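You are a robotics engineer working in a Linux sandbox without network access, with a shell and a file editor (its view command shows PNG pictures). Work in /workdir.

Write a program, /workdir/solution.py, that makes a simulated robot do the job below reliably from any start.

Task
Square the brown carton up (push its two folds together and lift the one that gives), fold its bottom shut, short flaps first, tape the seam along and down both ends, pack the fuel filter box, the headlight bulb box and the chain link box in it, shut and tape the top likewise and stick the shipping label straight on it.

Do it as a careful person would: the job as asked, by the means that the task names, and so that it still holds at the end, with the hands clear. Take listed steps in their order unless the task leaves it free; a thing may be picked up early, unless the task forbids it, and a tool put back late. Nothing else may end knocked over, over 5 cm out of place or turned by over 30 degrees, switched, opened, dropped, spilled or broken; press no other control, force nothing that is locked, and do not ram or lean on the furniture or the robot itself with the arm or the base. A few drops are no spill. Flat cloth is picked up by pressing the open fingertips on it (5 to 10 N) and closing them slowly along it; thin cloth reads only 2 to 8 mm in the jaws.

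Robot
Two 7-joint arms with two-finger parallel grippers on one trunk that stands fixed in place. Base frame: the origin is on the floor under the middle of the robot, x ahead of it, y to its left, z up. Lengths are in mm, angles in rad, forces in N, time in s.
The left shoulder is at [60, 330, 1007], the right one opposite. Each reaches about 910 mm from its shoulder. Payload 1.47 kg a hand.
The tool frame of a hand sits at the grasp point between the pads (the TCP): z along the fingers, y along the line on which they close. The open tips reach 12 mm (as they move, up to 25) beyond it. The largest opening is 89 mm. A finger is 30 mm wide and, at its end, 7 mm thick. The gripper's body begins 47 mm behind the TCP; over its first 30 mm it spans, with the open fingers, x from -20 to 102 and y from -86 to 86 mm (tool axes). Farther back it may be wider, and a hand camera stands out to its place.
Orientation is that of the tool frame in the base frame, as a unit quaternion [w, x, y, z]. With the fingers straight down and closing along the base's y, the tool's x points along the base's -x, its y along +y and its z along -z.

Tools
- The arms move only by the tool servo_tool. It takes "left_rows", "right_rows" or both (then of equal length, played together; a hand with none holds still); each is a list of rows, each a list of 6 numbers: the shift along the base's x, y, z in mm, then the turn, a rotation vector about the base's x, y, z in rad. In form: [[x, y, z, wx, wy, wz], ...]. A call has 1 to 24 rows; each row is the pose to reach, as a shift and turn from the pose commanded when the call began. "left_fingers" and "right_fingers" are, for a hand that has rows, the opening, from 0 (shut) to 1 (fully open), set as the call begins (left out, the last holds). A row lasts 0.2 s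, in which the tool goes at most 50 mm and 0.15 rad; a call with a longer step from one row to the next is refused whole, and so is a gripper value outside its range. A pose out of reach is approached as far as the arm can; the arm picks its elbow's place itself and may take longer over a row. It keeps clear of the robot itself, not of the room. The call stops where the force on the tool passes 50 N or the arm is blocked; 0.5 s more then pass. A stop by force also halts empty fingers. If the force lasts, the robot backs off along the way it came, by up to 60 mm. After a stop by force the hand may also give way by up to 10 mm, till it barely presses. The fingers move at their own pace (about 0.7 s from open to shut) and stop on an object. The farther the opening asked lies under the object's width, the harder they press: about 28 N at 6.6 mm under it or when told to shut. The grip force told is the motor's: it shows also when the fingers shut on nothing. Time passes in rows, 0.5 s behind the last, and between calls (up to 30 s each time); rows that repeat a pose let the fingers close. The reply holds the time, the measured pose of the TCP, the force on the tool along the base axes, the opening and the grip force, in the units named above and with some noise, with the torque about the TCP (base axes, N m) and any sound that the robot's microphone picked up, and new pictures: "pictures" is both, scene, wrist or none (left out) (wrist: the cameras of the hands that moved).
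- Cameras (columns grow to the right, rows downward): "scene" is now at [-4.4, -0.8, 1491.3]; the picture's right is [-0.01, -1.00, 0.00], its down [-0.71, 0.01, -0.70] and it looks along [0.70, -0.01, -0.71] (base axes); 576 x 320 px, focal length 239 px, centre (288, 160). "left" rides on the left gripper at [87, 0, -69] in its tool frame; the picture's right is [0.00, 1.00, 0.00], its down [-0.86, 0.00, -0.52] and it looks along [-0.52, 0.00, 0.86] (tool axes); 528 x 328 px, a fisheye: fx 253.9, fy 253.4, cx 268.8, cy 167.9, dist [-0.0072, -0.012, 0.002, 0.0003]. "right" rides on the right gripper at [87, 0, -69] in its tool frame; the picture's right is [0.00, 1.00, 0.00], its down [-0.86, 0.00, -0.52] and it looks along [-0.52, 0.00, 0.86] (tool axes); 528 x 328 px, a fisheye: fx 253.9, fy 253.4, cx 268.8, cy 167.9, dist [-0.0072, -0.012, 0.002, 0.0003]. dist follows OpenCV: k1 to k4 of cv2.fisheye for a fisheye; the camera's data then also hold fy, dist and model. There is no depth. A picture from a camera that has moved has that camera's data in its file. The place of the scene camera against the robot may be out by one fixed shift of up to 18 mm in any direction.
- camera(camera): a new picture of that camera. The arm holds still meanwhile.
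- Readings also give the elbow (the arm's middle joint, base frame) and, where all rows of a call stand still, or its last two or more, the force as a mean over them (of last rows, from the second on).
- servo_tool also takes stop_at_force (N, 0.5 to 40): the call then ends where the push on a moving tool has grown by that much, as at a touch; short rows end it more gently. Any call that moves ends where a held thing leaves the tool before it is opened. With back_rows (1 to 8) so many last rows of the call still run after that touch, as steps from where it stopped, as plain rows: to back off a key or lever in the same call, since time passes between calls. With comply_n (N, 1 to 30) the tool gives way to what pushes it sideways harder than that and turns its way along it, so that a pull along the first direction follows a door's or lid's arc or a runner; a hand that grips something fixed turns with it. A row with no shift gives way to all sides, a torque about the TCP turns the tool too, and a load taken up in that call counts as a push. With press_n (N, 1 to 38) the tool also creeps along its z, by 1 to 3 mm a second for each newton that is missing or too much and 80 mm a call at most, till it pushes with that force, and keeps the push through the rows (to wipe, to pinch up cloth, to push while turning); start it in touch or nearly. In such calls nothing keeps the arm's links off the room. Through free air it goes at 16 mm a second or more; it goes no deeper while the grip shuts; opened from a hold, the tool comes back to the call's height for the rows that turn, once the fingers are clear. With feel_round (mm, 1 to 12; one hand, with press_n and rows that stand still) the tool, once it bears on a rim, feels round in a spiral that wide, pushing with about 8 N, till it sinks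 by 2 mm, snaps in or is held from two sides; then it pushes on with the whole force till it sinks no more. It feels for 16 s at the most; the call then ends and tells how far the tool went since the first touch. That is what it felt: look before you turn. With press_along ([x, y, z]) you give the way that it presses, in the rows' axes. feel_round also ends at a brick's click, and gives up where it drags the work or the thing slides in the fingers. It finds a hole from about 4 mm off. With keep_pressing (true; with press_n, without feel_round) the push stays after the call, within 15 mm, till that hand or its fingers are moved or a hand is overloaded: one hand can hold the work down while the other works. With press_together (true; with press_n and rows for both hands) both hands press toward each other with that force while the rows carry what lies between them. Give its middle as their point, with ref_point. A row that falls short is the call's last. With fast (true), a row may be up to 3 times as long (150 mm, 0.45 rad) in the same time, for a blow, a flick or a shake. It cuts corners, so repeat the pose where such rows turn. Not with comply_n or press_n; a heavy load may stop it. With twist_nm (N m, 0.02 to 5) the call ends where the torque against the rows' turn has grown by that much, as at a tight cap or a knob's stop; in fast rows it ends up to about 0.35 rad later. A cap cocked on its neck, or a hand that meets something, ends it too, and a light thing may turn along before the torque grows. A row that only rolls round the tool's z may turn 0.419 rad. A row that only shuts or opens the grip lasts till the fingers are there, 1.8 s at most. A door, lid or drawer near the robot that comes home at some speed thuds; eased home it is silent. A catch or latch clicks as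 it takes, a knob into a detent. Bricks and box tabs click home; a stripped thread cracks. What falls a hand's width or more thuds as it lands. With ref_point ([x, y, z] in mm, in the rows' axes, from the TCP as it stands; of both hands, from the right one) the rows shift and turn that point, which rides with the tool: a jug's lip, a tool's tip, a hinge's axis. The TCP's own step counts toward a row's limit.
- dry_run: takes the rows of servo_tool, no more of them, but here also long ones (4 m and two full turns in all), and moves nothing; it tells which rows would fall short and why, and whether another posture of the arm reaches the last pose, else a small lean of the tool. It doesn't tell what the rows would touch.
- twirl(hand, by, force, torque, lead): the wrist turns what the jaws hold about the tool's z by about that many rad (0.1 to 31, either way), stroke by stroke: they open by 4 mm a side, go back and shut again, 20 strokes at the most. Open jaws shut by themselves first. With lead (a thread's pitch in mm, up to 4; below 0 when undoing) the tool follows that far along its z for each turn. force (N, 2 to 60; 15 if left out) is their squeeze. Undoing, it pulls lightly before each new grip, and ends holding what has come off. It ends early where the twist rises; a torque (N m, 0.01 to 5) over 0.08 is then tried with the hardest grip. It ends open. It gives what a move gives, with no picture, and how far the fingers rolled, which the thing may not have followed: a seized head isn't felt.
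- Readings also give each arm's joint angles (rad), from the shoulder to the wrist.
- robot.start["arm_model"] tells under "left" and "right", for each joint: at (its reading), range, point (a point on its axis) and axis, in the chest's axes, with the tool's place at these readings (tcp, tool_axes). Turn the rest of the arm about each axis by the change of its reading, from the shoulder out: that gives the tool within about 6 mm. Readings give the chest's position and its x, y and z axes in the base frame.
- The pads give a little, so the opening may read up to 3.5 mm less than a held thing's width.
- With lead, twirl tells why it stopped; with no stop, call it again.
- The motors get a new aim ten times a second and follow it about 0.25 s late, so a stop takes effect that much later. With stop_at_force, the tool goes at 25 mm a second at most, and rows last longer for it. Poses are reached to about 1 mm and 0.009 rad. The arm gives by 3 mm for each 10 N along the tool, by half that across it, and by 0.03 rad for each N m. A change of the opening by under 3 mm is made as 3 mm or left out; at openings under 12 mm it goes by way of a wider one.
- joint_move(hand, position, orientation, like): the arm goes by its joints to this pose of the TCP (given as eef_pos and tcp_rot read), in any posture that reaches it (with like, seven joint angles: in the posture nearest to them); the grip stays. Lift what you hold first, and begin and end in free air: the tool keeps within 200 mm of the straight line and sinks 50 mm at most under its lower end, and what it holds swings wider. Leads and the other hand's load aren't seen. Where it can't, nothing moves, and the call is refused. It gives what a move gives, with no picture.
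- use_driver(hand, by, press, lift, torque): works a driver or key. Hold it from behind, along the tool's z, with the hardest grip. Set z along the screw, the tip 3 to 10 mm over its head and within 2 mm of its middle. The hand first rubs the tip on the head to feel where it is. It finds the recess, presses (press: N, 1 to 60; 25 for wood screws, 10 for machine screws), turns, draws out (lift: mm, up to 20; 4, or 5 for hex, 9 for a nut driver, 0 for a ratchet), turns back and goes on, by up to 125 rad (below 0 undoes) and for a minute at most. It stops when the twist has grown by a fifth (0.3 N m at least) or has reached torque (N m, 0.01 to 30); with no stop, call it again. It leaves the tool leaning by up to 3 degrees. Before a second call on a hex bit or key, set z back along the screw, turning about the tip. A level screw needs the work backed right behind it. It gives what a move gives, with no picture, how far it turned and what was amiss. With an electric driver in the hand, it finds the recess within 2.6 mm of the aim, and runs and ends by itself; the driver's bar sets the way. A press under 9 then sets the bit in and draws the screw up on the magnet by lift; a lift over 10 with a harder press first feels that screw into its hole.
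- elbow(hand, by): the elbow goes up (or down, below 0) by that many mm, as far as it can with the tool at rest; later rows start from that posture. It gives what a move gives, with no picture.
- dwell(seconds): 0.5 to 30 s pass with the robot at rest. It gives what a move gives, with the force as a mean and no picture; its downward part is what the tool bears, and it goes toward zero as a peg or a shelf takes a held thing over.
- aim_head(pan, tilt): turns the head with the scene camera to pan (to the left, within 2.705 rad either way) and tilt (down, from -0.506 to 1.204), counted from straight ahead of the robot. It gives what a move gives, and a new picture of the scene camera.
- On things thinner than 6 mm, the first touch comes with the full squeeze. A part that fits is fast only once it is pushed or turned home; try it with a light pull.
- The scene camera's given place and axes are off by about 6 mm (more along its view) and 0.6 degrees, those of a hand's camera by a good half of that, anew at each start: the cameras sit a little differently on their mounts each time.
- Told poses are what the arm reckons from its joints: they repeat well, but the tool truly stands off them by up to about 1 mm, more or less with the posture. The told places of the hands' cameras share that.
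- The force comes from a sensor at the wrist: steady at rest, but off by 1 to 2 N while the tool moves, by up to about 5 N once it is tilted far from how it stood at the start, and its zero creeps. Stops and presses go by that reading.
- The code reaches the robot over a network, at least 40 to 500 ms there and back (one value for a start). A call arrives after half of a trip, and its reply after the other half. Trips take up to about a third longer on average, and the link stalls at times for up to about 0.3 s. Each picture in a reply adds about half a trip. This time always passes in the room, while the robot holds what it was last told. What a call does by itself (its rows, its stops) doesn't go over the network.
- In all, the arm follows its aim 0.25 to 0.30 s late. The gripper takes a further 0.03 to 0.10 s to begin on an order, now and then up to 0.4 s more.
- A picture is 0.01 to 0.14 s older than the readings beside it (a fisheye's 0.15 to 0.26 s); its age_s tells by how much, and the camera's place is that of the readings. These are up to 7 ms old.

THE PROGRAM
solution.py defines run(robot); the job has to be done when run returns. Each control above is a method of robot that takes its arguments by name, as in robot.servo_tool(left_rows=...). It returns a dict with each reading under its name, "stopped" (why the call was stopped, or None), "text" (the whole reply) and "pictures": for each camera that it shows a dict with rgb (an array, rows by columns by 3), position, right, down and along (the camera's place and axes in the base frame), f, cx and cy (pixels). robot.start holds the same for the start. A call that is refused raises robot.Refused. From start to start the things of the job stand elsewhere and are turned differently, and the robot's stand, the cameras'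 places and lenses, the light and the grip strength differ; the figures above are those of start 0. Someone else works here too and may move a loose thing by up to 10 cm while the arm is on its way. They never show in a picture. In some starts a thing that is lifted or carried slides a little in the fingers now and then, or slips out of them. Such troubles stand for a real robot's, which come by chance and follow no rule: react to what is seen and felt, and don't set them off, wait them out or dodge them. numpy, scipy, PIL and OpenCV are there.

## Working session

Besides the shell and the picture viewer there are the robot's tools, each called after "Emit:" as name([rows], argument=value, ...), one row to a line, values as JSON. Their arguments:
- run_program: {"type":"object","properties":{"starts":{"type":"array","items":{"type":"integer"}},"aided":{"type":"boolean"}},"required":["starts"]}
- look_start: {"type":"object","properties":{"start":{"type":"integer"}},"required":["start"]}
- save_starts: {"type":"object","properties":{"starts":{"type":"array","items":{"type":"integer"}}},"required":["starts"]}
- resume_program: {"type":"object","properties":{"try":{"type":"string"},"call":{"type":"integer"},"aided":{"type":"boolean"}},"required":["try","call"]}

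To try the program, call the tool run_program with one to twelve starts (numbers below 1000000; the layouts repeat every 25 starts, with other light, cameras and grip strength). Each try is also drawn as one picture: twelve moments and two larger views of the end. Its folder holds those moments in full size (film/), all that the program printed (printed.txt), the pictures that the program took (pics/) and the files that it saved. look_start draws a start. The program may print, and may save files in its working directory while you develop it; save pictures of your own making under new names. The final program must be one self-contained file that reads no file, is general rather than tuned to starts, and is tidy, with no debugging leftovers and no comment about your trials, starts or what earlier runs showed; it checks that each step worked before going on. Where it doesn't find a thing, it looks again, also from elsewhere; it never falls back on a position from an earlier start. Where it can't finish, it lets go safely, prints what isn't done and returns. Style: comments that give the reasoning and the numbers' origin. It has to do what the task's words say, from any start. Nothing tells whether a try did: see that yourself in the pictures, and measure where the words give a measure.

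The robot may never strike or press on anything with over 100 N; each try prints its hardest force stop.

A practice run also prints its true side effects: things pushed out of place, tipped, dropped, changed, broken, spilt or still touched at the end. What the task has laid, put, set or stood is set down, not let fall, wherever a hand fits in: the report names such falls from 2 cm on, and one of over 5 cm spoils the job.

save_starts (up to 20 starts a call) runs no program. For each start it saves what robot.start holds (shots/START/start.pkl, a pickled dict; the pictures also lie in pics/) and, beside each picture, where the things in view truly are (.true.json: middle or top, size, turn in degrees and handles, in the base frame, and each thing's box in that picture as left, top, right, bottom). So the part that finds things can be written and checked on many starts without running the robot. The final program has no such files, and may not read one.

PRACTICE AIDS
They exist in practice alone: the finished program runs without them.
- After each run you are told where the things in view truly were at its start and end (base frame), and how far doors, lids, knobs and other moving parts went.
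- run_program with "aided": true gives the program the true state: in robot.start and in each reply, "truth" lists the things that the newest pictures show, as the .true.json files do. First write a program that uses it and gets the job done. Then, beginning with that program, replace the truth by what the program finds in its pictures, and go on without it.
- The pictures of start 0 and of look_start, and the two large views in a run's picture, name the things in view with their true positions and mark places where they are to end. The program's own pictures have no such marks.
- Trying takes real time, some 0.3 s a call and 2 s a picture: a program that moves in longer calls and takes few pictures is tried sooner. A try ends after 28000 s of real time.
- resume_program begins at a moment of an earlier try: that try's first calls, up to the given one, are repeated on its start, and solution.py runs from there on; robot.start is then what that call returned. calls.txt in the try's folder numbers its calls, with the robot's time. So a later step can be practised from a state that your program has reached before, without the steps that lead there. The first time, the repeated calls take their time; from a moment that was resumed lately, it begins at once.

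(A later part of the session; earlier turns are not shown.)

```bash
cd /workdir && cat prog/a_base.py prog/b_vision.py
```

```text
"""Erects, tapes, packs and labels a shipping carton with two arms.

Lengths are in mm, forces in N, angles in degrees. A pose is (position, rotation matrix).
The carton's axes are x across the seam (away from the robot), y along the seam (to the left)
and z up, from the middle of its four walls.
"""
import contextlib
import itertools
import math
from collections import namedtuple

import cv2
import numpy as np
from numpy.linalg import norm
from scipy.spatial.transform import Rotation


class Setback(Exception):
    """A step did not come out as planned; it may be tried again after a new look."""


# ---------------------------------------------------------------- geometry

def V(*values):
    return np.array(values, float)


X, Y, UP = np.eye(3)


def sind(angle):
    return math.sin(math.radians(angle))


def cosd(angle):
    return math.cos(math.radians(angle))


def wrap(angle, period=360):
    return (angle + period / 2) % period - period / 2


def unit(v):
    return v / norm(v)


def heading(v):
    return math.degrees(math.atan2(v[1], v[0]))


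def Ry(angle):
    c, s = cosd(angle), sind(angle)
    return V([c, 0, s], [0, 1, 0], [-s, 0, c])


def Rz(angle):
    c, s = cosd(angle), sind(angle)
    return V([c, -s, 0], [s, c, 0], [0, 0, 1])


def turn_between(Ra, Rb):
    return Rotation.from_matrix(Rb @ Ra.T).as_rotvec()


def blend(a, b, t):
    return a[0] + (b[0] - a[0]) * t, Rotation.from_rotvec(turn_between(a[1], b[1]) * t).as_matrix() @ a[1]


def ori(azimuth, tilt=0, roll=0):
    """Fingers down, then swung by tilt toward the azimuth. With no roll the camera is on that side."""
    return Rz(azimuth) @ Ry(-tilt) @ np.diag([1., -1., -1.]) @ Rz(roll)


def put(point, R, offset):
    """The pose that brings a point of the tool (offset, in tool axes) to a point of the room."""
    return point - R @ V(*offset), R


def moved(pose, shift):
    return pose[0] + shift, pose[1]


class Place(namedtuple('Place', 'p yaw')):
    """Where a thing stands: a point on the table and a turn about the vertical."""

    def at(self, x=0, y=0, z=0):
        return self.p + Rz(self.yaw) @ V(x, y, z)

    def shifted(self, x=0, y=0):
        return Place(self.at(x, y), self.yaw)

    def raised(self, z):
        return Place(self.at(z=z), self.yaw)


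# ---------------------------------------------------------------- the robot and the things

LEFT, RIGHT = HANDS = 'left', 'right'
SIDE = {LEFT: 1, RIGHT: -1}
OTHER = {LEFT: RIGHT, RIGHT: LEFT}
SHOULDER = {LEFT: V(60, 330, 1007), RIGHT: V(60, -330, 1007)}
OPEN = 89
TIP = 24.6                      # the shut fingertips, beyond the TCP
WRIST, WRIST_OFFSET = 247, 76   # the sixth joint lies this far behind and beside the TCP (arm model)
CAMERA = V(87, 0, -69)
CAMERA_AXES = {'right': Y, 'down': V(-0.856, 0, -0.517), 'along': V(-0.517, 0, 0.856)}

TABLE = 800
BOARD = 3.5
HALF_L, HALF_W = 105, 75        # the carton's inside; its creases lie on the inner faces
SHORT_HINGE, LONG_HINGE = 44, 48
FLAP = 76
LID = LONG_HINGE + BOARD        # from the middle to a shut end
RIM = LONG_HINGE + FLAP         # from the middle to an open end
FOLD = HALF_L + HALF_W          # from the middle of the flat carton to either fold
LYING = HALF_W + BOARD          # height of the middle when the carton lies on a long wall
LABEL_HEIGHT = 75               # on its stand

Box = namedtuple('Box', 'colour length width height')
BOXES = {'fuel filter box': Box('yellow', 100, 50, 45),
         'headlight bulb box': Box('blue', 85, 45, 40),
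         'chain link box': Box('green', 65, 40, 28)}


def tip_reach(gap):
    """The fingers swing on links, so their tips stand out less as they open."""
    return float(np.interp(gap, [0, 30, 45, 60, 75, 89], [TIP, 25.3, 24, 21.5, 17.7, 12.5]))


def wrist_place(hand, pose):
    """Where the sixth joint comes to lie: off the tool's axis, toward the shoulder."""
    z = pose[1][:, 2]
    back = pose[0] - WRIST * z
    out = back - SHOULDER[hand]
    return back - WRIST_OFFSET * unit(out - z * (out @ z))


def in_reach(hand, pose):
    """Upper arm and forearm make 649 mm; 625 leaves the elbow a little bent."""
    return norm(wrist_place(hand, pose) - SHOULDER[hand]) < 625


def hand_points(pose, gap):
    """Points on the outside of a gripper: fingers, links, body, camera and plug housing."""
    tip, g = tip_reach(gap), gap / 2
    profile = [(g, tip), (g + 7, tip), (g + 8, tip - 30), (g + 16, tip - 45), (g + 34, tip - 58), (52 + .8 * g, -38 - .6 * g)]
    points = [(x, y, z) for x in (-15, 0, 15) for y, z in profile]
    points += [(x, y, z) for y in (0, 45) for x, z in ((-20, -47), (20, -47), (-38, -80), (38, -80))]
    points += [(102, 20, -58), (72, 20, -75), (-62, 25, -105), (-62, 25, -145)]
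    points = V(*points)
    return np.vstack([points, points * [1, -1, 1]]) @ pose[1].T + pose[0]


# An upright block on the table, with its outline rounded off by a radius.
Block = namedtuple('Block', 'place half_x half_y height radius', defaults=[0])


def blocks_of(name, place):
    if name in BOXES:
        box = BOXES[name]
        return [Block(place, box.length / 2, box.width / 2, box.height)]
    if name == 'flat carton':
        return [Block(place, RIM, FOLD, 3 * BOARD)]
    if name == 'label':         # with the column and the foot of its stand
        return [Block(place.shifted(5), 63, 39, LABEL_HEIGHT + 2), Block(place.shifted(18), 55, 55, 15)]
    return [Block(place.shifted(10), 70, 12, 42), Block(place.shifted(130, 28), 0, 0, 58, 56),  # handle, roll
            Block(place.shifted(215, -15), 20, 15, 58, 15)]                                     # and nose of the gun


def clearance(points, blocks):
    """The least distance from the points to the blocks; 0 if one is inside."""
    least = 999
    for block in blocks:
        local = (points - block.place.p) @ Rz(block.place.yaw)
        aside = norm(np.maximum(abs(local[:, :2]) - (block.half_x, block.half_y), 0), axis=1) - block.radius
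        least = min(least, np.hypot(np.maximum(aside, 0), np.maximum(local[:, 2] - block.height, 0)).min())
    return least


def footprint(place, half_x, half_y):
    """Points over a rectangle on the table, so close that the smallest box can't stand between them."""
    xs, ys = (np.linspace(-h, h, int(h / 13) + 2) for h in (half_x, half_y))
    return (xs[:, None, None] * X + ys[None, :, None] * Y).reshape(-1, 3) @ Rz(place.yaw).T + place.p


# ---------------------------------------------------------------- seeing

def project(pic, points):
    """Pixel places of points of the room in a fisheye picture."""
    d = np.float32(points - pic['position'])
    x, y, z = (d @ np.float32(pic[axis]) for axis in ('right', 'down', 'along'))
    r = np.hypot(x, y) + 1e-6
    t = np.arctan2(r, z)
    s = t * np.polyval(np.float32([*pic['dist'][::-1], 1]), t * t) / r
    return np.float32(np.stack([pic['cx'] - .5 + pic['f'] * s * x, pic['cy'] - .5 + pic['fy'] * s * y], -1))


def tones(pic, points):
    """The picture at a grid of points: log green, and the logs of red and of blue over green, which shade leaves alone."""
    if 'tones' not in pic:
        r, g, b = np.log(np.float32(pic['rgb']) + 12).transpose(2, 0, 1)   # 12 quiets the grain in the dark
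        pic['tones'] = np.dstack([g, r - g, b - g])
    return cv2.remap(pic['tones'], project(pic, points), None, cv2.INTER_LINEAR, borderMode=cv2.BORDER_REPLICATE)


def overhead(pic, centre, yaw, half, px):
    """The picture laid on the level plane through centre, px mm to a pixel, with its first axis along yaw."""
    xs, ys = (np.arange(-round(h / px), round(h / px) + 1) * px for h in half)
    points = centre + xs[:, None, None] * Rz(yaw)[:, 0] + ys[None, :, None] * Rz(yaw)[:, 1]
    return tones(pic, points), points


def ramp(value, none, full):
    return np.clip((value - none) / (full - none), 0, 1)


# How much a pixel looks like each stuff. Typical (red, blue) tones: wood (.30, -.52), card (.31, -.42),
# yellow (.25, -.80), blue (-.16, .15), green (-.16, -.35), red (.75, -.17), white (.06, -.10).
COLOURS = {
    'yellow': lambda g, r, b: ramp(b, -.60, -.70) * ramp(r, .40, .33) * ramp(r, 0, .1) * ramp(g, 3.8, 4.1),
    'blue': lambda g, r, b: ramp(b - r, .12, .22) * ramp(b, -.05, .03) * ramp(g, 3.6, 3.9),
    'green': lambda g, r, b: ramp(r, 0, -.08) * ramp(b, -.12, -.22) * ramp(g, 3.6, 3.9),
    'red': lambda g, r, b: ramp(r + b, .15, .28) * ramp(r, .35, .45),
    'white': lambda g, r, b: ramp(g, 4.95, 5.15) * ramp(b - r, -.35, -.25),
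    'card': lambda g, r, b: ramp(abs(b + .42), .12, .06) * ramp(abs(r - .31), .14, .08) * ramp(g, 3.9, 4.2),
    'wood': lambda g, r, b: ramp(abs(b + .5), .2, .15) * ramp(abs(r - .31), .16, .12) * ramp(g, 4.3, 4.5),
}

# A model is a list of marks: level lines or patches, given in the thing's axes at a height z over the table,
# where a picture should show an 'edge', a dark 'line' or one of the colours.
Mark = namedtuple('Mark', 'kind z x0 x1 y0 y1 weight', defaults=[1])


def outline(kind, z, x0, x1, y0, y1):
    return [Mark(kind, z, x, x, y0, y1) for x in (x0, x1)] + [Mark(kind, z, x0, x1, y, y) for y in (y0, y1)]


def panel(colour, z, x0, x1, y0, y1):
    return outline('edge', z, x0, x1, y0, y1) + [Mark(colour, z, x0, x1, y0, y1, 2)]


def box_model(box, floor=0):
    return panel(box.colour, floor + box.height, -box.length / 2, box.length / 2, -box.width / 2, box.width / 2)


def label_model(height):
    return panel('white', height, -57, 57, -38, 38)


def rim_model(middle):
    """The cut edges of four upright flaps, for a carton whose middle is so high."""
    w, l = HALF_W + BOARD / 2, HALF_L + BOARD / 2
    return [mark for s in (-1, 1) for mark in (
        Mark('edge', middle + RIM - 1, s * w, s * w, -100, 100),
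        Mark('edge', middle + SHORT_HINGE + FLAP - 1, -70, 70, s * l, s * l))]


def lid_model(middle):
    """The right part of two shut long flaps, and their seam; the left hand covers the rest."""
    z, w = middle + LID, HALF_W + 1
    return [Mark('edge', z, -w, -w, -100, 20), Mark('edge', z, w, w, -100, 20), Mark('line', z, 0, 0, -100, 20),
            Mark('edge', z - 5, -70, 70, -HALF_L - 1, -HALF_L - 1), Mark('card', z, -70, 70, -100, 20)]


def taped_model(middle):
    """A shut end, with the 48 mm tape along it."""
    z = middle + LID
    return outline('edge', z - 1, -HALF_W - 1, HALF_W + 1, -HALF_L, HALF_L) + outline('edge', z, -24, 24, -107, 107)[2:]


# The two slots between the flaps lie 30 mm left of the middle when the bottom flaps face the robot.
FLAT_MODEL = [mark for s in (-1, 1) for mark in (
    Mark('edge', 11, s * 123, s * 123, -177, 27), Mark('edge', 11, s * 119.5, s * 119.5, 33, 177, .7),
    Mark('edge', 11, -118, 118, s * 176 - 1, s * 176 - 1), Mark('line', 11, s * 84 - 34, s * 84 + 34, 30, 30, 1.5))
] + [Mark('card', 11, -115, 115, -170, 170, 2)]

TUBE_MODEL = panel('card', 2 * LYING, -RIM, RIM, -HALF_L, HALF_L)

# The gun lies on its side: the red handle along x, and the red hub of the roll, 38 mm in radius.
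GUN_MODEL = [Mark('red', 40, -58, 66, -9, 9, 2), Mark('red', 55, 104, 156, 2, 54, 2),
             Mark('edge', 40, -58, -58, -8, 8, .5)] + [mark for s in (-1, 1) for mark in (
                 Mark('edge', 40, -55, 66, s * 11, s * 11), Mark('edge', 55, 130 + s * 38, 130 + s * 38, 21, 33, .5),
                 Mark('edge', 55, 124, 136, 27 + s * 38, 27 + s * 38, .5))]

# For each thing: its model, and the least score that counts as seen (about 80 % of a clear view's).
MODELS = {'flat carton': (FLAT_MODEL, .55), 'tape gun': (GUN_MODEL, .72), 'label': (label_model(LABEL_HEIGHT), .7),
          **{name: (box_model(box), .64) for name, box in BOXES.items()}}


def response(image, kind, axis, px):
    """From 0 to 1, how well each pixel shows a colour, or an edge or dark line met along the axis."""
    if kind in COLOURS:
        return COLOURS[kind](*image.transpose(2, 0, 1))
    size = [round(3 / px) | 1] * 2
    size[axis] = round(14 / px) | 1             # smoothing along a line takes out grain and print
    smooth = cv2.blur(image if kind == 'edge' else image[..., 0], tuple(size))
    step = max(1, round((2 if kind == 'edge' else 5) / px))
    before, after = np.roll(smooth, step, axis), np.roll(smooth, -step, axis)
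    if kind == 'edge':
        contrast = np.sqrt((after - before) ** 2 @ np.float32([1, 4, 4]))
    else:
        contrast = np.maximum(np.minimum(before, after) - smooth, 0)
    return contrast / (contrast + .12)          # saturates, so that one strong edge can't outvote the rest


def sweep(pic, model, centre, reach, yaws, px):
    """The best (score, place) of a model on a grid within reach of centre."""
    half = [max(abs(v) for mark in model for v in mark[i:i + 2]) + reach + 8 + 3 * px for i in (2, 4)]
    n, total = round(reach / px), sum(mark.weight for mark in model)
    best = -1, None
    for yaw in yaws:
        planes, sums, score = {}, {}, 0
        for kind, z, x0, x1, y0, y1, weight in model:
            if z not in planes:
                planes[z] = overhead(pic, centre + z * UP, yaw, half, px)[0]
            axis = int(x0 != x1)
            if (kind, z, axis) not in sums:
                sums[kind, z, axis] = cv2.integral(response(planes[z], kind, axis, px))
            ci, cj = (size // 2 - n for size in planes[z].shape[:2])
            i0, i1 = ci + round(x0 / px), ci + round(x1 / px) + 1
            j0, j1 = cj + round(y0 / px), cj + round(y1 / px) + 1
            a, b, c, d = (sums[kind, z, axis][i:i + 2 * n + 1, j:j + 2 * n + 1] for i in (i0, i1) for j in (j0, j1))
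            score = score + (a - b - c + d) * (weight / total / (i1 - i0) / (j1 - j0))
        i, j = np.unravel_index(np.argmax(score), score.shape)
        if score[i, j] > best[0]:
            best = score[i, j], Place(centre, yaw).shifted((i - n) * px, (j - n) * px)
    return best


def match(pic, model, guess, reach, spread):
    """The best (score, place) within reach (mm) and spread (degrees) of a guess, from coarse to fine."""
    size = max(abs(v) for mark in model for v in mark[2:6])
    for px in (3, 1.5, .75) if size > 80 else (2, 1, .5):
        step = math.degrees(px / size) * (2 if px >= 2 else 1)      # moves the model's rim by a pixel or two
        count = math.ceil(spread / step)
        score, guess = sweep(pic, model, guess.p, reach, guess.yaw + step * np.arange(-count, count + 1), px)
        reach, spread = 2 * px, step
    return score, Place(guess.p, wrap(guess.yaw))


def spot(pic, name, near, reach):
    """The place of a thing within reach of a point, however it is turned, or None."""
    model, least = MODELS[name]
    symmetric = name not in ('flat carton', 'tape gun')
    if symmetric:       # one patch of a colour of its own: begin where that colour is densest
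        patch = model[-1]
        image, points = overhead(pic, near + patch.z * UP, 0, (reach, reach), 3)
        density = cv2.GaussianBlur(response(image, patch.kind, 0, 3), (0, 0), patch.y1 / 3)
        near, reach = points.reshape(-1, 3)[np.argmax(density)] - patch.z * UP, 36
    score, place = match(pic, model, Place(near, 0), reach, 90 if symmetric else 180)
    return place if score > least else None


def table_edges(pic, centre):
    """The x of the table's near edge and the y of its left one, or of as much as is seen of it."""
    image, points = overhead(pic, centre, 0, (330, 420), 3)
    wood = response(image, 'wood', 0, 3)
    i, j = (size // 2 for size in wood.shape)
    rows = wood[:i, j - 50:j + 50].mean(1)
    near = np.argmax(np.cumsum(.3 - rows))      # where the rows change from mostly floor to mostly table
    columns = wood[near + 10:near + 90, j:].mean(0)
    return points[near + 1, 0, 0], points[0, j + np.argmax(np.cumsum(columns - .5)), 1]


def taped(pic, middle, y, z):
    """Whether the carton's middle line is redder than the card beside it, at (y, z) in the carton's axes."""
    def redness(xs):
        return np.median(tones(pic, V([middle.at(x, y, z) for x in xs])) @ V(0, 1, -1))
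    return redness(range(-14, 15, 2)) - redness([s * x for s in (-1, 1) for x in range(40, 66, 3)]) > .12


def mount_error(pics):
    """How far a hand camera sits off its told place (tool axes), from where it sees the open fingertips."""
    camera = dict(pics[0], position=CAMERA, **CAMERA_AXES)
    # The dark fingers stay put while the table passes behind them, so each pixel's brightest value outlines them.
    image = np.float32(np.minimum(np.max([pic['rgb'][..., 0] for pic in pics], 0), 150))
    corner = np.zeros((41, 81), np.float32)     # dark within the outer side and the tip; 4 pixels to a mm
    corner[15:20, :38], corner[21:26, :38] = -1 / 190, 1 / 190
    corner[:18, 35:40] -= 1 / 90
    corner[:18, 41:46] += 1 / 90
    ys, zs = np.arange(35, 70, .25), np.arange(-12, 32, .25)
    A, b = np.zeros((3, 3)), np.zeros(3)
    for side in (-1, 1):
        points = 15 * X + side * ys[:, None, None] * Y + zs[None, :, None] * UP
        fit = cv2.matchTemplate(cv2.remap(image, project(camera, points), None, cv2.INTER_LINEAR), corner, cv2.TM_CCORR)
        i, j = np.unravel_index(np.argmax(fit), fit.shape)
        ray = unit(points[i + 20, j + 40] - CAMERA)
        across = np.eye(3) - np.outer(ray, ray)
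        A += across
        b += across @ (V(15, side * (OPEN / 2 + 7), 11) - CAMERA)
    error = np.linalg.solve(A, b)
    return error if norm(error) < 15 else np.zeros(3)      # more than that is no mount error but a bad fit


def held_centre(pic, colour):
    """The pixel in the middle of the largest patch of a colour: of the held thing, which is nearest."""
    r, g, b = np.log(np.float32(cv2.blur(pic['rgb'], (3, 3))) + 12).transpose(2, 0, 1)
    mask = cv2.morphologyEx(np.uint8(COLOURS[colour](g, r - g, b - g) > .5), cv2.MORPH_CLOSE, np.ones((9, 9)))
    count, _, stats, centres = cv2.connectedComponentsWithStats(mask)
    return centres[1 + np.argmax(stats[1:, cv2.CC_STAT_AREA])] if count > 1 else V(-999, -999)
```

```bash
cd /workdir && cat prog/c_arms.py prog/d_poses.py
```

```text
# ---------------------------------------------------------------- moving

def view_pose(hand, target, distance):
    """A pose whose camera has the target in the part of the picture that the fingers leave free."""
    out = target - SHOULDER[hand]
    aim = V(-sind(19), 0, cosd(19))     # 12 degrees above the picture's middle
    for tilt in range(19, 60, 5):       # straight down where the arm reaches, else aslant
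        R = ori(heading(out) if hand == LEFT else 0, tilt)
        pose = target - R @ (aim * distance + CAMERA), R
        if in_reach(hand, pose):
            break
    return pose


# Out of each other's way, and higher than the standing carton.
REST = {LEFT: (V(450, 260, 1130), ori(-30, 25)), RIGHT: (V(450, -560, 1130), ori(20, 25))}


# Joint angles (rad): the usual posture, and one with the elbow back and out that leaves the last joint range for taping.
ELBOW_UP = 0, -.2, 0, 1.7, 0, 1.3, 0
GUN_POSTURE = 1, -.8, -.8, 2.2, -.7, .9, -1


class Arms:
    """The robot's controls, in absolute poses."""

    def __init__(self, robot):
        self.robot = robot
        self.readings = dict(robot.start)
        self.aim = {hand: self.pose(hand) for hand in HANDS}        # the commanded poses
        self.holding = {hand: None for hand in HANDS}               # the pose in which a held thing was taken
        self.first_pics = {hand: [] for hand in HANDS}
        self.mount = {}
        self.heard = ''

    def call(self, control, **arguments):
        reply = getattr(self.robot, control)(**arguments)
        self.readings.update(reply)
        self.heard = str(reply.get('heard'))
        return reply

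    def pose(self, hand):
        w, x, y, z = self.readings[hand + '_tcp_rot']
        return V(*self.readings[hand + '_eef_pos']), Rotation.from_quat([x, y, z, w]).as_matrix()

    def force(self, hand):
        return V(*self.readings[hand + '_force'])

    def gap(self, hand):
        return self.readings[hand + '_finger_gap']

    def wait(self, seconds=.5):
        self.call('dwell', seconds=seconds)

    def unwind(self, hand, pose, posture=ELBOW_UP):
        """Goes by the joints to a pose; the posture's first angle counts from the pose's direction."""
        x, y, z, w = Rotation.from_matrix(pose[1]).as_quat().tolist()
        swing = -SIDE[hand] * math.radians(heading(pose[0] - SHOULDER[hand]))
        try:
            self.call('joint_move', hand=hand, position=pose[0].tolist(), orientation=[w, x, y, z],
                      like=[swing + posture[0], *posture[1:]])
            self.wait()
            self.aim[hand] = self.pose(hand)
        except self.robot.Refused:
            self.move(hand, pose)

    def path(self, ways, gaps=None, step=45, turn=.14, touch=None):
        """Takes the hands together through {hand: [poses]}, by step mm and turn rad a row at most.

        With touch (N) it ends at a contact, and tells whether there was one.
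        """
        rows, last = [], {hand: self.aim[hand] for hand in ways}
        for poses in zip(*ways.values()):
            goal = dict(zip(ways, poses))
            count = math.ceil(max(max(norm(goal[h][0] - last[h][0]) / step,
                                      norm(turn_between(last[h][1], goal[h][1])) / turn, 1) for h in ways))
            rows += [{h: blend(last[h], goal[h], (i + 1) / count) for h in ways} for i in range(count)]
            last = goal
        for first in range(0, len(rows), 24):
            batch = rows[first:first + 24]
            arguments = {'stop_at_force': touch} if touch else {}
            for hand in ways:
                p, R = self.aim[hand]
                arguments[hand + '_rows'] = [np.r_[row[hand][0] - p, turn_between(R, row[hand][1])].tolist() for row in batch]
                if gaps and hand in gaps and not first:
                    arguments[hand + '_fingers'] = gaps[hand] / OPEN
            reply = self.call('servo_tool', **arguments)
            stopped = reply['stopped'] or ('out of reach' in reply['text'] and 'a pose is out of reach')
            if not stopped:
                self.aim.update(batch[-1])
                continue
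            self.aim.update({hand: self.pose(hand) for hand in ways})
            if 'left the tool' in stopped and not any(self.holding[hand] for hand in ways):
                # Only card that lay between open fingers has come away: go on from the nearest row.
                done = np.argmin([sum(norm(row[h][0] - self.aim[h][0]) for h in ways) for row in batch])
                return self.path({h: [row[h] for row in rows[first + done:]] for h in ways}, None, step, turn, touch)
            if touch and 'as was asked' in stopped:
                return True
            raise Setback(stopped)
        return False

    def move(self, hand, *poses, gap=None, **pace):
        return self.path({hand: poses}, None if gap is None else {hand: gap}, **pace)

    def shift(self, hand, by, **pace):
        return self.move(hand, moved(self.aim[hand], by), **pace)

    def grip(self, hand, gap):
        self.move(hand, self.aim[hand], gap=gap)

    def travel(self, goals, over, gaps=None, **pace):
        """Takes the hands to {hand: pose}: up to the height over, across, and down."""
        ways = {}
        for hand, goal in goals.items():
            if norm(self.force(hand)) < 3 < norm(self.aim[hand][0] - self.pose(hand)[0]) - 2:
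                self.aim[hand] = self.pose(hand)        # it has given way, as both hands do at a touch of either
            start, end = (moved(pose, max(over - pose[0][2], 0) * UP) for pose in (self.aim[hand], goal))
            # Half way as seen from the resting hand, so that the wrist never takes the way past its limit.
            rest = REST[hand][1]
            half = Rotation.from_rotvec((turn_between(rest, start[1]) + turn_between(rest, end[1])) / 2)
            ways[hand] = [start, ((start[0] + end[0]) / 2, half.as_matrix() @ rest), end, goal]
        self.path(ways, gaps, **pace)

    def rest(self, hand):
        """Takes a hand aside. Its elbow drifts from move to move, and is set right here, in free air."""
        if norm(self.aim[hand][0] - REST[hand][0]) > 5:
            with contextlib.suppress(Setback):
                self.travel({hand: REST[hand]}, REST[hand][0][2])
            self.unwind(hand, REST[hand])

    def bear(self, hand, pose, newtons, idle=None):
        """Presses down where the pose just touches; tells how far below it the hand came.

        idle is the upward force read in free air, if the hand isn't there now. The arm gives 0.6 mm a newton.
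        """
        idle = self.force(hand)[2] if idle is None else idle
        self.move(hand, moved(pose, -.6 * newtons * UP), step=8)
        for _ in range(3):
            missing = newtons - (self.force(hand)[2] - idle)
            if abs(missing) < 2:
                break
            self.shift(hand, -np.clip(.6 * missing, -5, 4) * UP)
        return pose[0][2] - self.pose(hand)[0][2]

    def picture(self, hand):
        self.wait()     # the arm is still settling after a move, and a picture is up to 0.26 s old
        pic = self.call('camera', camera=hand)['pictures'][hand]
        if len(self.first_pics[hand]) < 6:
            self.first_pics[hand].append(pic)
            self.mount[hand] = mount_error(self.first_pics[hand])
        return dict(pic, position=V(*pic['position']) + self.pose(hand)[1] @ self.mount[hand])

    def look(self, hand, target, distance, over):
        self.travel({hand: view_pose(hand, target, distance)}, over, {hand: OPEN})
        return self.picture(hand)


# ---------------------------------------------------------------- how the hands meet the work

SLIDE = 100                     # the carton is slid right as it opens, so that its overbend needs no more room
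STOP = FOLD + 7                 # where the left fingers wait for the left fold
LEAST_LEAN = 20                 # of the hands at the end of a quarter turn; their cameras then stay above the label
HIGH_GRIP = 15                  # how far above its middle they hold a carton that comes to stand low
GUN_GRIP = V(35, 0, 33)         # the TCP on the handle, close to the gun's weight
ROLLER = V(236, -33, 29.5) - GUN_GRIP
# How far the roller gives way (mm per N, carton axes) at the gun's highest and lowest pitch.
GIVE = {95: V([0, 0, 0], [0, 1.4, 0], [0, 0, .35]), 40: V([0, 0, 0], [0, 1.3, -.47], [0, -.47, .55])}

# In the carton the gripper (147 mm wide round the largest box) fits only on the middle line, so two boxes lie end
# to end and the smallest on top. The tilt, and the grip off the box's middle, keep camera and plug off the flaps.
Slot = namedtuple('Slot', 'y floor tilt grip')
SLOTS = {'fuel filter box': Slot(48, 2 * BOARD, 0, 13),
         'headlight bulb box': Slot(-53, 2 * BOARD, 25, -18),
         'chain link box': Slot(40, 2 * BOARD + 45, 0, 5)}
WIDEST_GAP = 52.5               # that the knuckles have room for between the long walls


def drag_pose(flat):
    return put(flat.at(z=3 * BOARD), ori(0, 10), (-15, 0, tip_reach(OPEN)))


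def swung(flat, end, angle):
    """Pushed sideways near one end (+1 or -1), a sheet turns about a point 80 mm beyond its middle."""
    return Place(flat.at(y=-80 * end), flat.yaw + angle).shifted(y=80 * end)


def swing_pose(flat, end, sense, back=0):
    """Shut fingers against the flap tips near one end, on the side from which they turn the carton in this sense."""
    return put(flat.at(end * sense * (RIM + 14 + back), 155 * end, 2.5), ori(0), (0, 0, TIP))


def squaring_poses(flat, angle, squeeze):
    """Both hands at the folds, with the short walls raised by the angle.

    The folds only give if they are pushed at the height of their creases, so each hand bears with one edge of a
    tilted fingertip. The right jaws are a little open, so that they straddle their fold as it rises.
    """
    stop = STOP - np.interp(angle, [25, 85], [0, SLIDE])
    tilt, height = np.interp(angle, [25, 85], [14, 42]), np.interp(angle, [25, 85], [BOARD, 15])
    radius = 2 * HALF_W - squeeze
    fold = flat.at(0, stop - 2 * HALF_L - radius * cosd(angle), max(BOARD + radius * sind(angle), 9.5))
    return {LEFT: put(flat.at(0, stop, height), ori(flat.yaw - 90, tilt, -90), (0, 7, TIP)),
            RIGHT: put(fold, ori(flat.yaw + 90, np.interp(angle, [60, 100], [15, 6]), 90), (0, 12.5, tip_reach(25)))}


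def clamp_poses(point, yaw, lean, half):
    """Shut fingertips against both short walls, half mm to either side of a point.

    The left ones bear with one corner, as a pivot; the right ones with a 30 mm edge, which turns the carton as they lean.
    """
    axis = Rz(yaw) @ Y
    return {LEFT: put(point + half * axis, ori(yaw - 90, 42, -70), (15, 7, TIP)),
            RIGHT: put(point - half * axis, Rz(yaw) @ Ry(lean) @ ori(90, 45, 90), (0, -7, TIP))}


def on_flap(middle, inward, angle, radius, aside=0):
    """A point on the outside of the flap that folds toward inward (carton axes), radius mm from its crease."""
    crease = LONG_HINGE * UP - HALF_W * inward if inward[0] else SHORT_HINGE * UP - HALF_L * inward
    along, outward = cosd(angle) * UP + sind(angle) * inward, sind(angle) * UP - cosd(angle) * inward
    return middle.at(*crease + radius * along + BOARD * outward + aside * (Y if inward[0] else X))


def far_flap_pose(middle, angle, above):
    """The 30 mm edge of the shut left fingers across the far flap's tip."""
    return put(on_flap(middle, -X, angle, FLAP, 65) + above * UP, ori(middle.yaw - 90, 38, -90), (0, -7, TIP))


def pressing(point, azimuth, tilt, gap=0, finger=0):
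    """The lower edge of tilted fingertips on a point: the middle of the jaws, or the inner face of one (+1, -1)."""
    return put(point, ori(azimuth, tilt), (-15, finger * gap / 2, tip_reach(gap)))


def box_grasp(box, place, tilt, grip, floor=0, cant=0):
    """The fingertips 18 mm down the sides of a box, with the camera toward its yaw.

    The hand may cant sideways, away from a neighbour; the box then rights itself between the pads.
    """
    R = Rz(place.yaw + 90) @ Ry(cant) @ ori(-90, tilt)
    return put(place.at(grip, 0, floor + box.height - 18), R, (0, 0, tip_reach(box.width)))


def slot_pose(carton, name, above=0):
    """The left hand with a box in or above its slot. High up it leans back, to stay within reach."""
    slot = SLOTS[name]
    place = Place(carton.at(y=slot.y), carton.yaw - 90)
    lean = np.interp(slot.floor + above, [100, 190], [0, 15 if slot.y > 0 else 0])
    return box_grasp(BOXES[name], place.shifted(lean), slot.tilt + lean, slot.grip, slot.floor + above)


def gun_grasp(gun):
    """Tilted 45 degrees, the wrist has the range for the whole stroke."""
    return gun.at(*GUN_GRIP), ori(gun.yaw, 45)


def gun_pose(roller, yaw, pitch):
    """The right hand with the gun's roller at a point and its handle pitch degrees above the way it travels."""
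    nose = -(cosd(pitch) * Y + sind(pitch) * UP)
    axes = Rz(yaw) @ np.column_stack([nose, np.cross(-X, nose), -X])
    return roller - axes @ ROLLER, axes @ ori(0, 45)


def tape_stroke():
    """(roller's middle, surface normal, pitch) in carton axes: up the right end, along the seam and down the left end.

    The roller is 12.5 mm in radius and the creases are notched, so it rounds a corner on an arc of 18 mm.
    The gun's plate clears the first wall from a pitch of 85 on, and the last one up to 45.
    """
    def point(y, z, slope, pitch):
        normal = sind(slope) * Y + cosd(slope) * UP
        return V(0, y, z) + 18 * normal, normal, pitch
    return ([point(-102, z, -90, 95) for z in (-4, 8, 22, 36)]
            + [point(-102, 46, slope, 85 - slope / 9) for slope in range(-90, 1, 15)]
            + [point(y, 46, 0, np.interp(y, [-30, 10, 85], [85, 78, 40])) for y in range(-90, 91, 15)]
            + [point(102, 46, slope, 40) for slope in range(0, 91, 15)]
            + [point(102, z, 90, 40) for z in (40, 32, 20, 8, -4)])


def way_aside(middle):
    """Poses that take the left hand off the seam and down on the near flap.

    It lies down in the plane of its arm, so that the wrist bends downward, under the right forearm. Then it swings
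    and rolls out of the way of the right hand's camera.
    """
    point = middle.at(-58, 0, LID)
    azimuth = heading(point - SHOULDER[LEFT])
    hold = put(point, ori(azimuth + 20, 72, 50), (-15, 7, TIP))
    return [*(pressing(point + V(-45, 55, 25), azimuth, tilt) for tilt in (35, 70)),
            moved(hold, V(-20, 15, 20)), moved(hold, 15 * UP), hold]


def label_grasp(label, height, tilt, skew, roll, back=0):
    """Nearly level jaws 18 mm over the label's near end, skew degrees off its length."""
    R = ori(label.yaw + skew, tilt, roll)
    return put(label.at(-39, 0, height), R, (0, 0, TIP + back))
```

```bash
cd /workdir && cat prog/e_job.py | head -330
```

```text
# ---------------------------------------------------------------- the job

FLAT, GUN, LABEL = 'flat carton', 'tape gun', 'label'

# From where the table is searched: each hand's own half first, then the rest of what it can see.
STATIONS = {LEFT: [V(610, 110, TABLE), V(560, -100, TABLE), V(680, 300, TABLE)],
            RIGHT: [V(610, -380, TABLE), V(580, -620, TABLE), V(560, -120, TABLE)]}


def together(stages):
    return {hand: [stage[hand] for stage in stages] for hand in stages[0]}


class Job(Arms):
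    def __init__(self, robot):
        super().__init__(robot)
        self.places = {}            # the loose things on the table, as last seen
        self.carton = None          # once it is squared
        self.height = 0             # of the carton's top
        self.near_edge = self.left_edge = None
        self.bench = None           # where the carton is worked on
        self.lid_held = False

    # ------------------------------------------------------------ finding things and room

    def over(self):
        """A height of the TCP at which the fingers, and a box in them, pass over everything."""
        return TABLE + max(self.height, LABEL_HEIGHT) + 75

    def survey(self):
        for hand, names in ((LEFT, [*BOXES, LABEL]), (RIGHT, [FLAT, GUN])):
            station = STATIONS[hand][0]
            self.unwind(hand, view_pose(hand, station, 480))
            pic = self.picture(hand)
            if hand == LEFT:
                self.near_edge, self.left_edge = table_edges(pic, station)
            for name in names:
                place = spot(pic, name, station, 330)
                if place:
                    self.places[name] = place
        for hand, names in ((LEFT, [*BOXES, LABEL]), (RIGHT, [FLAT, GUN])):
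            self.rest(OTHER[hand])
            for name in names:
                self.locate(name)

    def locate(self, name):
        """Looks closely where a thing was last seen, and searches the table if it isn't there."""
        hand, distance = (RIGHT, 370) if name in (FLAT, GUN) else (LEFT, 320)
        place = self.places.get(name)
        for station in [None, *STATIONS[hand]]:
            if station is not None:
                place = spot(self.look(hand, station, 480, self.over()), name, station, 330)
            if place:
                place = spot(self.look(hand, place.p, distance, self.over()), name, place.p, 120)
            if place:
                self.places[name] = place
                return place
        raise Setback(f'the {name} is nowhere to be seen')

    def measure(self, hand, model, target, distance, least, what):
        """Looks at the carton, which has to fit the model, and notes its place."""
        pic = self.look(hand, target, distance, self.over())
        for reach, spread in ((25, 8), (125, 40)):
            score, place = match(pic, model, self.carton, reach, spread)
            if score > least:
                self.carton = place
                return pic
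        raise Setback(f'the carton is not seen {what}')

    def blocks(self, names):
        return [block for name in names if name in self.places for block in blocks_of(name, self.places[name])]

    def others(self, name):
        """All that stands about one thing."""
        blocks = self.blocks(set(self.places) - {name})
        if self.carton:
            blocks.append(Block(self.carton, HALF_W + BOARD, HALF_L + BOARD, self.height))
        return blocks

    def find_room(self, wish, points, stages, feet):
        """The place nearest to wish for some work, and the points that it needs free there.

        For the work at wish, points are what the carton sweeps, stages the hands' poses, and feet the points that
        have to be over the table. Label and gun must be clear; a box can be moved, which counts as 50 mm of way.
        """
        points = np.vstack([points] + [hand_points(pose, 25) for stage in stages for pose in stage.values()])
        fixed, boxes = self.blocks([LABEL, GUN]), self.blocks(BOXES)
        least, best = math.inf, None
        for shift in sorted((V(x, y, 0) for x, y in itertools.product(range(-250, 251, 10), repeat=2)), key=norm):
            if norm(shift) >= least:
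                break
            if min(foot[0] for foot in feet) + shift[0] < self.near_edge:
                continue
            if not all(in_reach(hand, moved(pose, shift)) for stage in stages for hand, pose in stage.items()):
                continue
            free = clearance(points + shift, fixed)
            cost = norm(shift) + 8 * max(15 - free, 0) + 50 * sum(clearance(points + shift, [box]) < 10 for box in boxes)
            if free > 6 and cost < least:
                least, best = cost, shift
        return None if best is None else (Place(wish.p + best, wish.yaw), points + best)

    def clear_away(self, points):
        """Parks the boxes that stand among the points; tells whether there were any."""
        names = [name for name in BOXES if clearance(points, self.blocks([name])) < 10]
        for name in sorted(names, key=lambda name: -self.places[name].p[1]):
            self.park(name, points)
        return bool(names)

    # ------------------------------------------------------------ picking and setting down

    def close_in(self, hand, name, grasp, hover):
        """Hovers over a thing until it is seen where it was expected: someone may have moved it meanwhile."""
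        model, least = MODELS[name]
        for _ in range(4):
            expected = self.places[name]
            self.travel({hand: moved(grasp(), hover * UP)}, self.over(), {hand: OPEN})
            score, place = match(self.picture(hand), model, expected, 14, 6)
            if score > least - .05:
                self.places[name] = place
                if norm(place.p - expected.p) < 8:
                    return
            else:
                self.locate(name)
        raise Setback(f'the {name} is not where it was seen')

    def box_grip(self, name, ways):
        """Of the ways (turn, tilt, grip) to hold a box, the one with the most room: (pose, opening, way), or None."""
        box, place, blocks = BOXES[name], self.places[name], self.others(name)
        best, most = None, -math.inf
        for (turn, tilt, grip), play, cant in itertools.product(ways, (24, 14), (0, -12, 12)):
            pose = box_grasp(box, Place(place.p, place.yaw + turn), tilt, grip, cant=cant)
            opening = (box.length if turn % 180 else box.width) + play
            twist = abs(wrap(place.yaw + turn - heading(place.p - SHOULDER[LEFT])))
            free = clearance(hand_points(pose, opening), blocks)
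            merit = min(free, 15) + play / 2 - twist / 20 - tilt / 10 - abs(cant)
            if opening <= OPEN and twist < 125 and free > 3 and in_reach(LEFT, moved(pose, 80 * UP)) and merit > most:
                best, most = (pose, opening, (turn, tilt, grip)), merit
        return best

    def pick_box(self, name, ways):
        def plan():
            found = self.box_grip(name, ways)
            if not found:
                raise Setback(f'the fingers have no room at the {name}')
            return found
        self.rest(RIGHT)
        self.close_in(LEFT, name, lambda: plan()[0], 80)
        pose, opening, way = plan()
        self.move(LEFT, moved(pose, 80 * UP), gap=opening)
        if self.move(LEFT, pose, touch=5):
            raise Setback(f'the fingers met something above the {name}')
        self.take(LEFT, name, BOXES[name].length if way[0] % 180 else BOXES[name].width)
        return way

    def take(self, hand, name, width):
        """Shuts the jaws and lifts; their gap has to be the thing's width, less what the pads give."""
        self.grip(hand, 0)
        if abs(self.gap(hand) + 1.5 - width) > 4:
            self.grip(hand, min(width + 20, OPEN))
            raise Setback(f'the jaws missed the {name}')
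        self.holding[hand] = self.aim[hand]
        self.shift(hand, 80 * UP, step=15)

    def set_down(self, hand, pose, gap):
        """Lowers the held thing till it is borne, and opens the jaws. It may have slid down in them."""
        self.wait()
        self.move(hand, moved(pose, 10 * UP), touch=4) or self.move(hand, moved(pose, -8 * UP), step=2, touch=3)
        if self.pose(hand)[0][2] - pose[0][2] > 18:
            raise Setback('something is in the way of setting down')
        self.holding[hand] = None
        self.grip(hand, min(gap, OPEN))

    def park(self, name, keep_free):
        """Moves a box to an open spot on the left of the table, lengthwise to the arm."""
        box, blocks = BOXES[name], self.others(name)

        def merit(place):
            room = min(clearance(footprint(place, box.length / 2, box.width / 2), blocks),
                       clearance(keep_free, blocks_of(name, place)))
            return min(room, 70) - norm(place.p - V(500, 250, TABLE)) / 20
        spots = [Place(V(x, y, TABLE), 0) for x in np.arange(self.near_edge + 65, 690, 20)
                 for y in np.arange(60, self.left_edge - 50, 20)]
        target = max(spots, key=merit)
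        turn, tilt, grip = self.pick_box(name, list(itertools.product((0, 90, 180, 270), (0, 20, 40), (0, -15))))
        pose = box_grasp(box, Place(target.p, -(turn % 180)), tilt, grip)
        self.travel({LEFT: moved(pose, 30 * UP)}, self.over(), step=30)
        self.set_down(LEFT, pose, self.gap(LEFT) + 20)
        self.places[name] = target
        self.shift(LEFT, 60 * UP)

    # ------------------------------------------------------------ squaring up

    def room_to_square(self, flat):
        stages = [squaring_poses(flat, angle, squeeze) for angle, squeeze in ((0, -22), (25, 0), (45, 0), (65, 0), (85, 0))]
        stages.append(clamp_poses(flat.at(0, STOP - SLIDE - HALF_L, LYING), flat.yaw, 0, 130))
        feet = [flat.at(-30, y) for y in (-FOLD - 25, FOLD + 25)]
        return self.find_room(flat, footprint(flat, RIM, FOLD + 5), stages, feet)

    def room_to_swing(self, flat, end, angle):
        places = [swung(flat, end, angle * part) for part in (0, .5, 1)]
        stages = [{RIGHT: swing_pose(place, end, np.sign(angle), 15)} for place in places]
        return self.find_room(flat, np.vstack([footprint(place, RIM + 5, FOLD + 5) for place in places]), stages,
                              [place.p - 90 * X for place in places])

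    def plan_flat(self, flat):
        """Room to square the flat carton as it is turned, or else to turn it further: (room, end to push, angle)."""
        room = abs(flat.yaw) < 33 and self.room_to_square(flat)
        if room:
            return room, 0, 0
        angle = np.clip(-flat.yaw, -30, 30)
        for end in (-1, 1):
            room = self.room_to_swing(flat, end, angle)
            if room and abs(angle) > 5:
                return room, end, angle
        raise Setback('there is no room to open the carton')

    def lay_out(self):
        """Slides and turns the flat carton till its bottom faces the robot and both hands get at its folds."""
        for _ in range(20):
            self.rest(LEFT)
            flat = self.locate(FLAT)
            (target, needed), end, angle = self.plan_flat(flat)
            half_way = Place((flat.p + target.p) / 2, flat.yaw)
            if self.clear_away(np.vstack([needed, footprint(half_way, RIM, FOLD)])):
                continue
            if norm(target.p - flat.p) > 5:
                # Fingers grip card better than the table does, but it lags by about a seventh of the way.
                self.travel({RIGHT: moved(drag_pose(flat), 12 * UP)}, self.over())
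                self.bear(RIGHT, drag_pose(flat), 7)
                self.shift(RIGHT, 1.15 * (target.p - flat.p), step=8)
            elif angle:
                sense = np.sign(angle)
                start = swing_pose(flat, end, sense, 15)
                self.travel({RIGHT: moved(start, 20 * UP)}, self.over(), {RIGHT: 0})
                self.move(RIGHT, start, *(swing_pose(swung(flat, end, a), end, sense) for a in np.linspace(0, angle, 5)), step=8)
            else:
                return flat
            self.shift(RIGHT, 40 * UP, step=15)
        raise Setback('the flat carton does not follow the fingers')

    def square(self):
        flat = self.lay_out()
        start = squaring_poses(flat, 0, -36)
        self.travel({hand: moved(pose, 20 * UP) for hand, pose in start.items()}, self.over(), {LEFT: 0, RIGHT: 0})
        level = {}      # the creases are met to a millimetre only if each hand has felt the table
        for hand in HANDS:
            self.shift(hand, -36 * UP, step=2, touch=2)
            level[hand] = hand_points(self.pose(hand), 0)[:, 2].min() - TABLE
            if abs(level[hand]) > 3:
                raise Setback('a finger did not come down beside the carton')

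        def poses(angle, squeeze):
            return {hand: moved(pose, level[hand] * UP) for hand, pose in squaring_poses(flat, angle, squeeze).items()}
        self.path(together([poses(0, -36), poses(0, -18)]), step=6)
        self.grip(RIGHT, 25)
        idle = self.force(RIGHT)
        # The arms give way: 22 mm of squeeze make the 15 to 20 N under which the fold starts to rise.
        self.path(together([poses(0, 22)]), step=4)
        self.path(together([poses(angle, 22) for angle in (5, 8, 12, 18, 25)]), step=3)
        if norm(self.force(RIGHT) - idle) < 4:
            raise Setback('the fold did not give')
        self.path(together([poses(a, np.interp(a, [25, 60], [22, 5])) for a in range(30, 86, 5)]), step=8)
        self.shift(LEFT, flat.at(0, 110, 170) - flat.p)
        # Creases spring back by some 48 degrees, so the walls are bent to 135, which is as far as they go.
        self.move(RIGHT, *(poses(a, 4)[RIGHT] for a in range(95, 136, 10)), step=8)
        self.wait(2)
        self.move(RIGHT, *(poses(a, 4)[RIGHT] for a in (125, 115, 105, 95, 90)), step=8)
        self.shift(RIGHT, flat.at(0, -10, 40) - flat.p, step=8)
        self.carton, self.height = flat.shifted(y=STOP - SLIDE - HALF_L), 2 * LYING
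        self.measure_tube()
        del self.places[FLAT]

    def measure_tube(self):
        self.rest(LEFT)
        self.measure(RIGHT, TUBE_MODEL, self.carton.at(z=self.height), 300, .62, 'squared up')

    # ------------------------------------------------------------ turning the carton

    def find_bench(self):
        """Where the carton can be turned, folded, packed and taped; at best midway in both arms' ranges."""
        wish = Place(V(500, -180, TABLE), 0)
        stages = [clamp_poses(wish.at(z=LID + HIGH_GRIP), 0, LEAST_LEAN, 130),
                  {LEFT: slot_pose(wish, 'headlight bulb box', 100)}, {LEFT: far_flap_pose(wish.raised(RIM), 0, 15)}]
        swept = np.vstack([footprint(wish.shifted(-20), 110, HALF_L + 10), footprint(wish, 35, 165)])   # by carton and gun
        room = self.find_room(wish, swept, stages, [wish.at(-84)])
        if not room:
            raise Setback('there is no room to stand the carton')
        return room

    def quarter_turn(self, before, after, grip=0):
        """Tips the carton's near side up and sets it on the bench. Its middle goes from one height to the other.

        The fingers end grip mm above the middle. The right hand leans back at first and forward at last, as evenly
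        as the things under its camera allow.
        """
        def poses(place, height, lean, half):
            return clamp_poses(place.at(*height * UP + Ry(lean - last) @ UP * grip), place.yaw, lean, half)
        wide, tight = 130, 100          # 8 mm of squeeze a side make 10 N
        high = 200                      # the corners swing 147 mm wide
        for last in range(40, LEAST_LEAN - 1, -5):
            if clearance(hand_points(poses(self.bench, after, last, wide)[RIGHT], 0), self.blocks(self.places)) > 12:
                break
        first = last - 96               # the carton lags a little
        ready = poses(self.carton, before, first, wide)
        if norm(self.aim[LEFT][0] - ready[LEFT][0]) > 60:
            self.travel(poses(self.carton, before + 60, -20, wide + 10), TABLE + self.height + 50, {LEFT: 0, RIGHT: 0})
        self.path(together([poses(self.carton, before, -20, wide), ready]), step=25)
        idle = self.force(LEFT)
        self.path(together([poses(self.carton, before, first, tight)]), step=5)
        self.path(together([poses(self.carton, high, first, tight)]
                           + [poses(self.bench, high, lean, tight) for lean in range(first, last + 1, 16)]
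                           + [poses(self.bench, after + 12, last, tight)]), step=18, turn=.1)
        held = norm(self.force(LEFT) - idle) > 4
        self.path(together([poses(self.bench, after, last, tight)]), step=3)
        self.path(together([poses(self.bench, after, last, wide)]), step=6)
        self.carton = self.bench
        if not held:
            raise Setback('the carton was not between the hands')

    def stand_up(self):
        self.bench, needed = self.find_bench()
        if self.clear_away(needed):
            self.measure_tube()
        self.quarter_turn(LYING, RIM)
        self.height = 2 * RIM

    def turn_over(self):
        self.quarter_turn(RIM, LYING)
        self.quarter_turn(LYING, LID, HIGH_GRIP)
        self.height = LID + RIM
```

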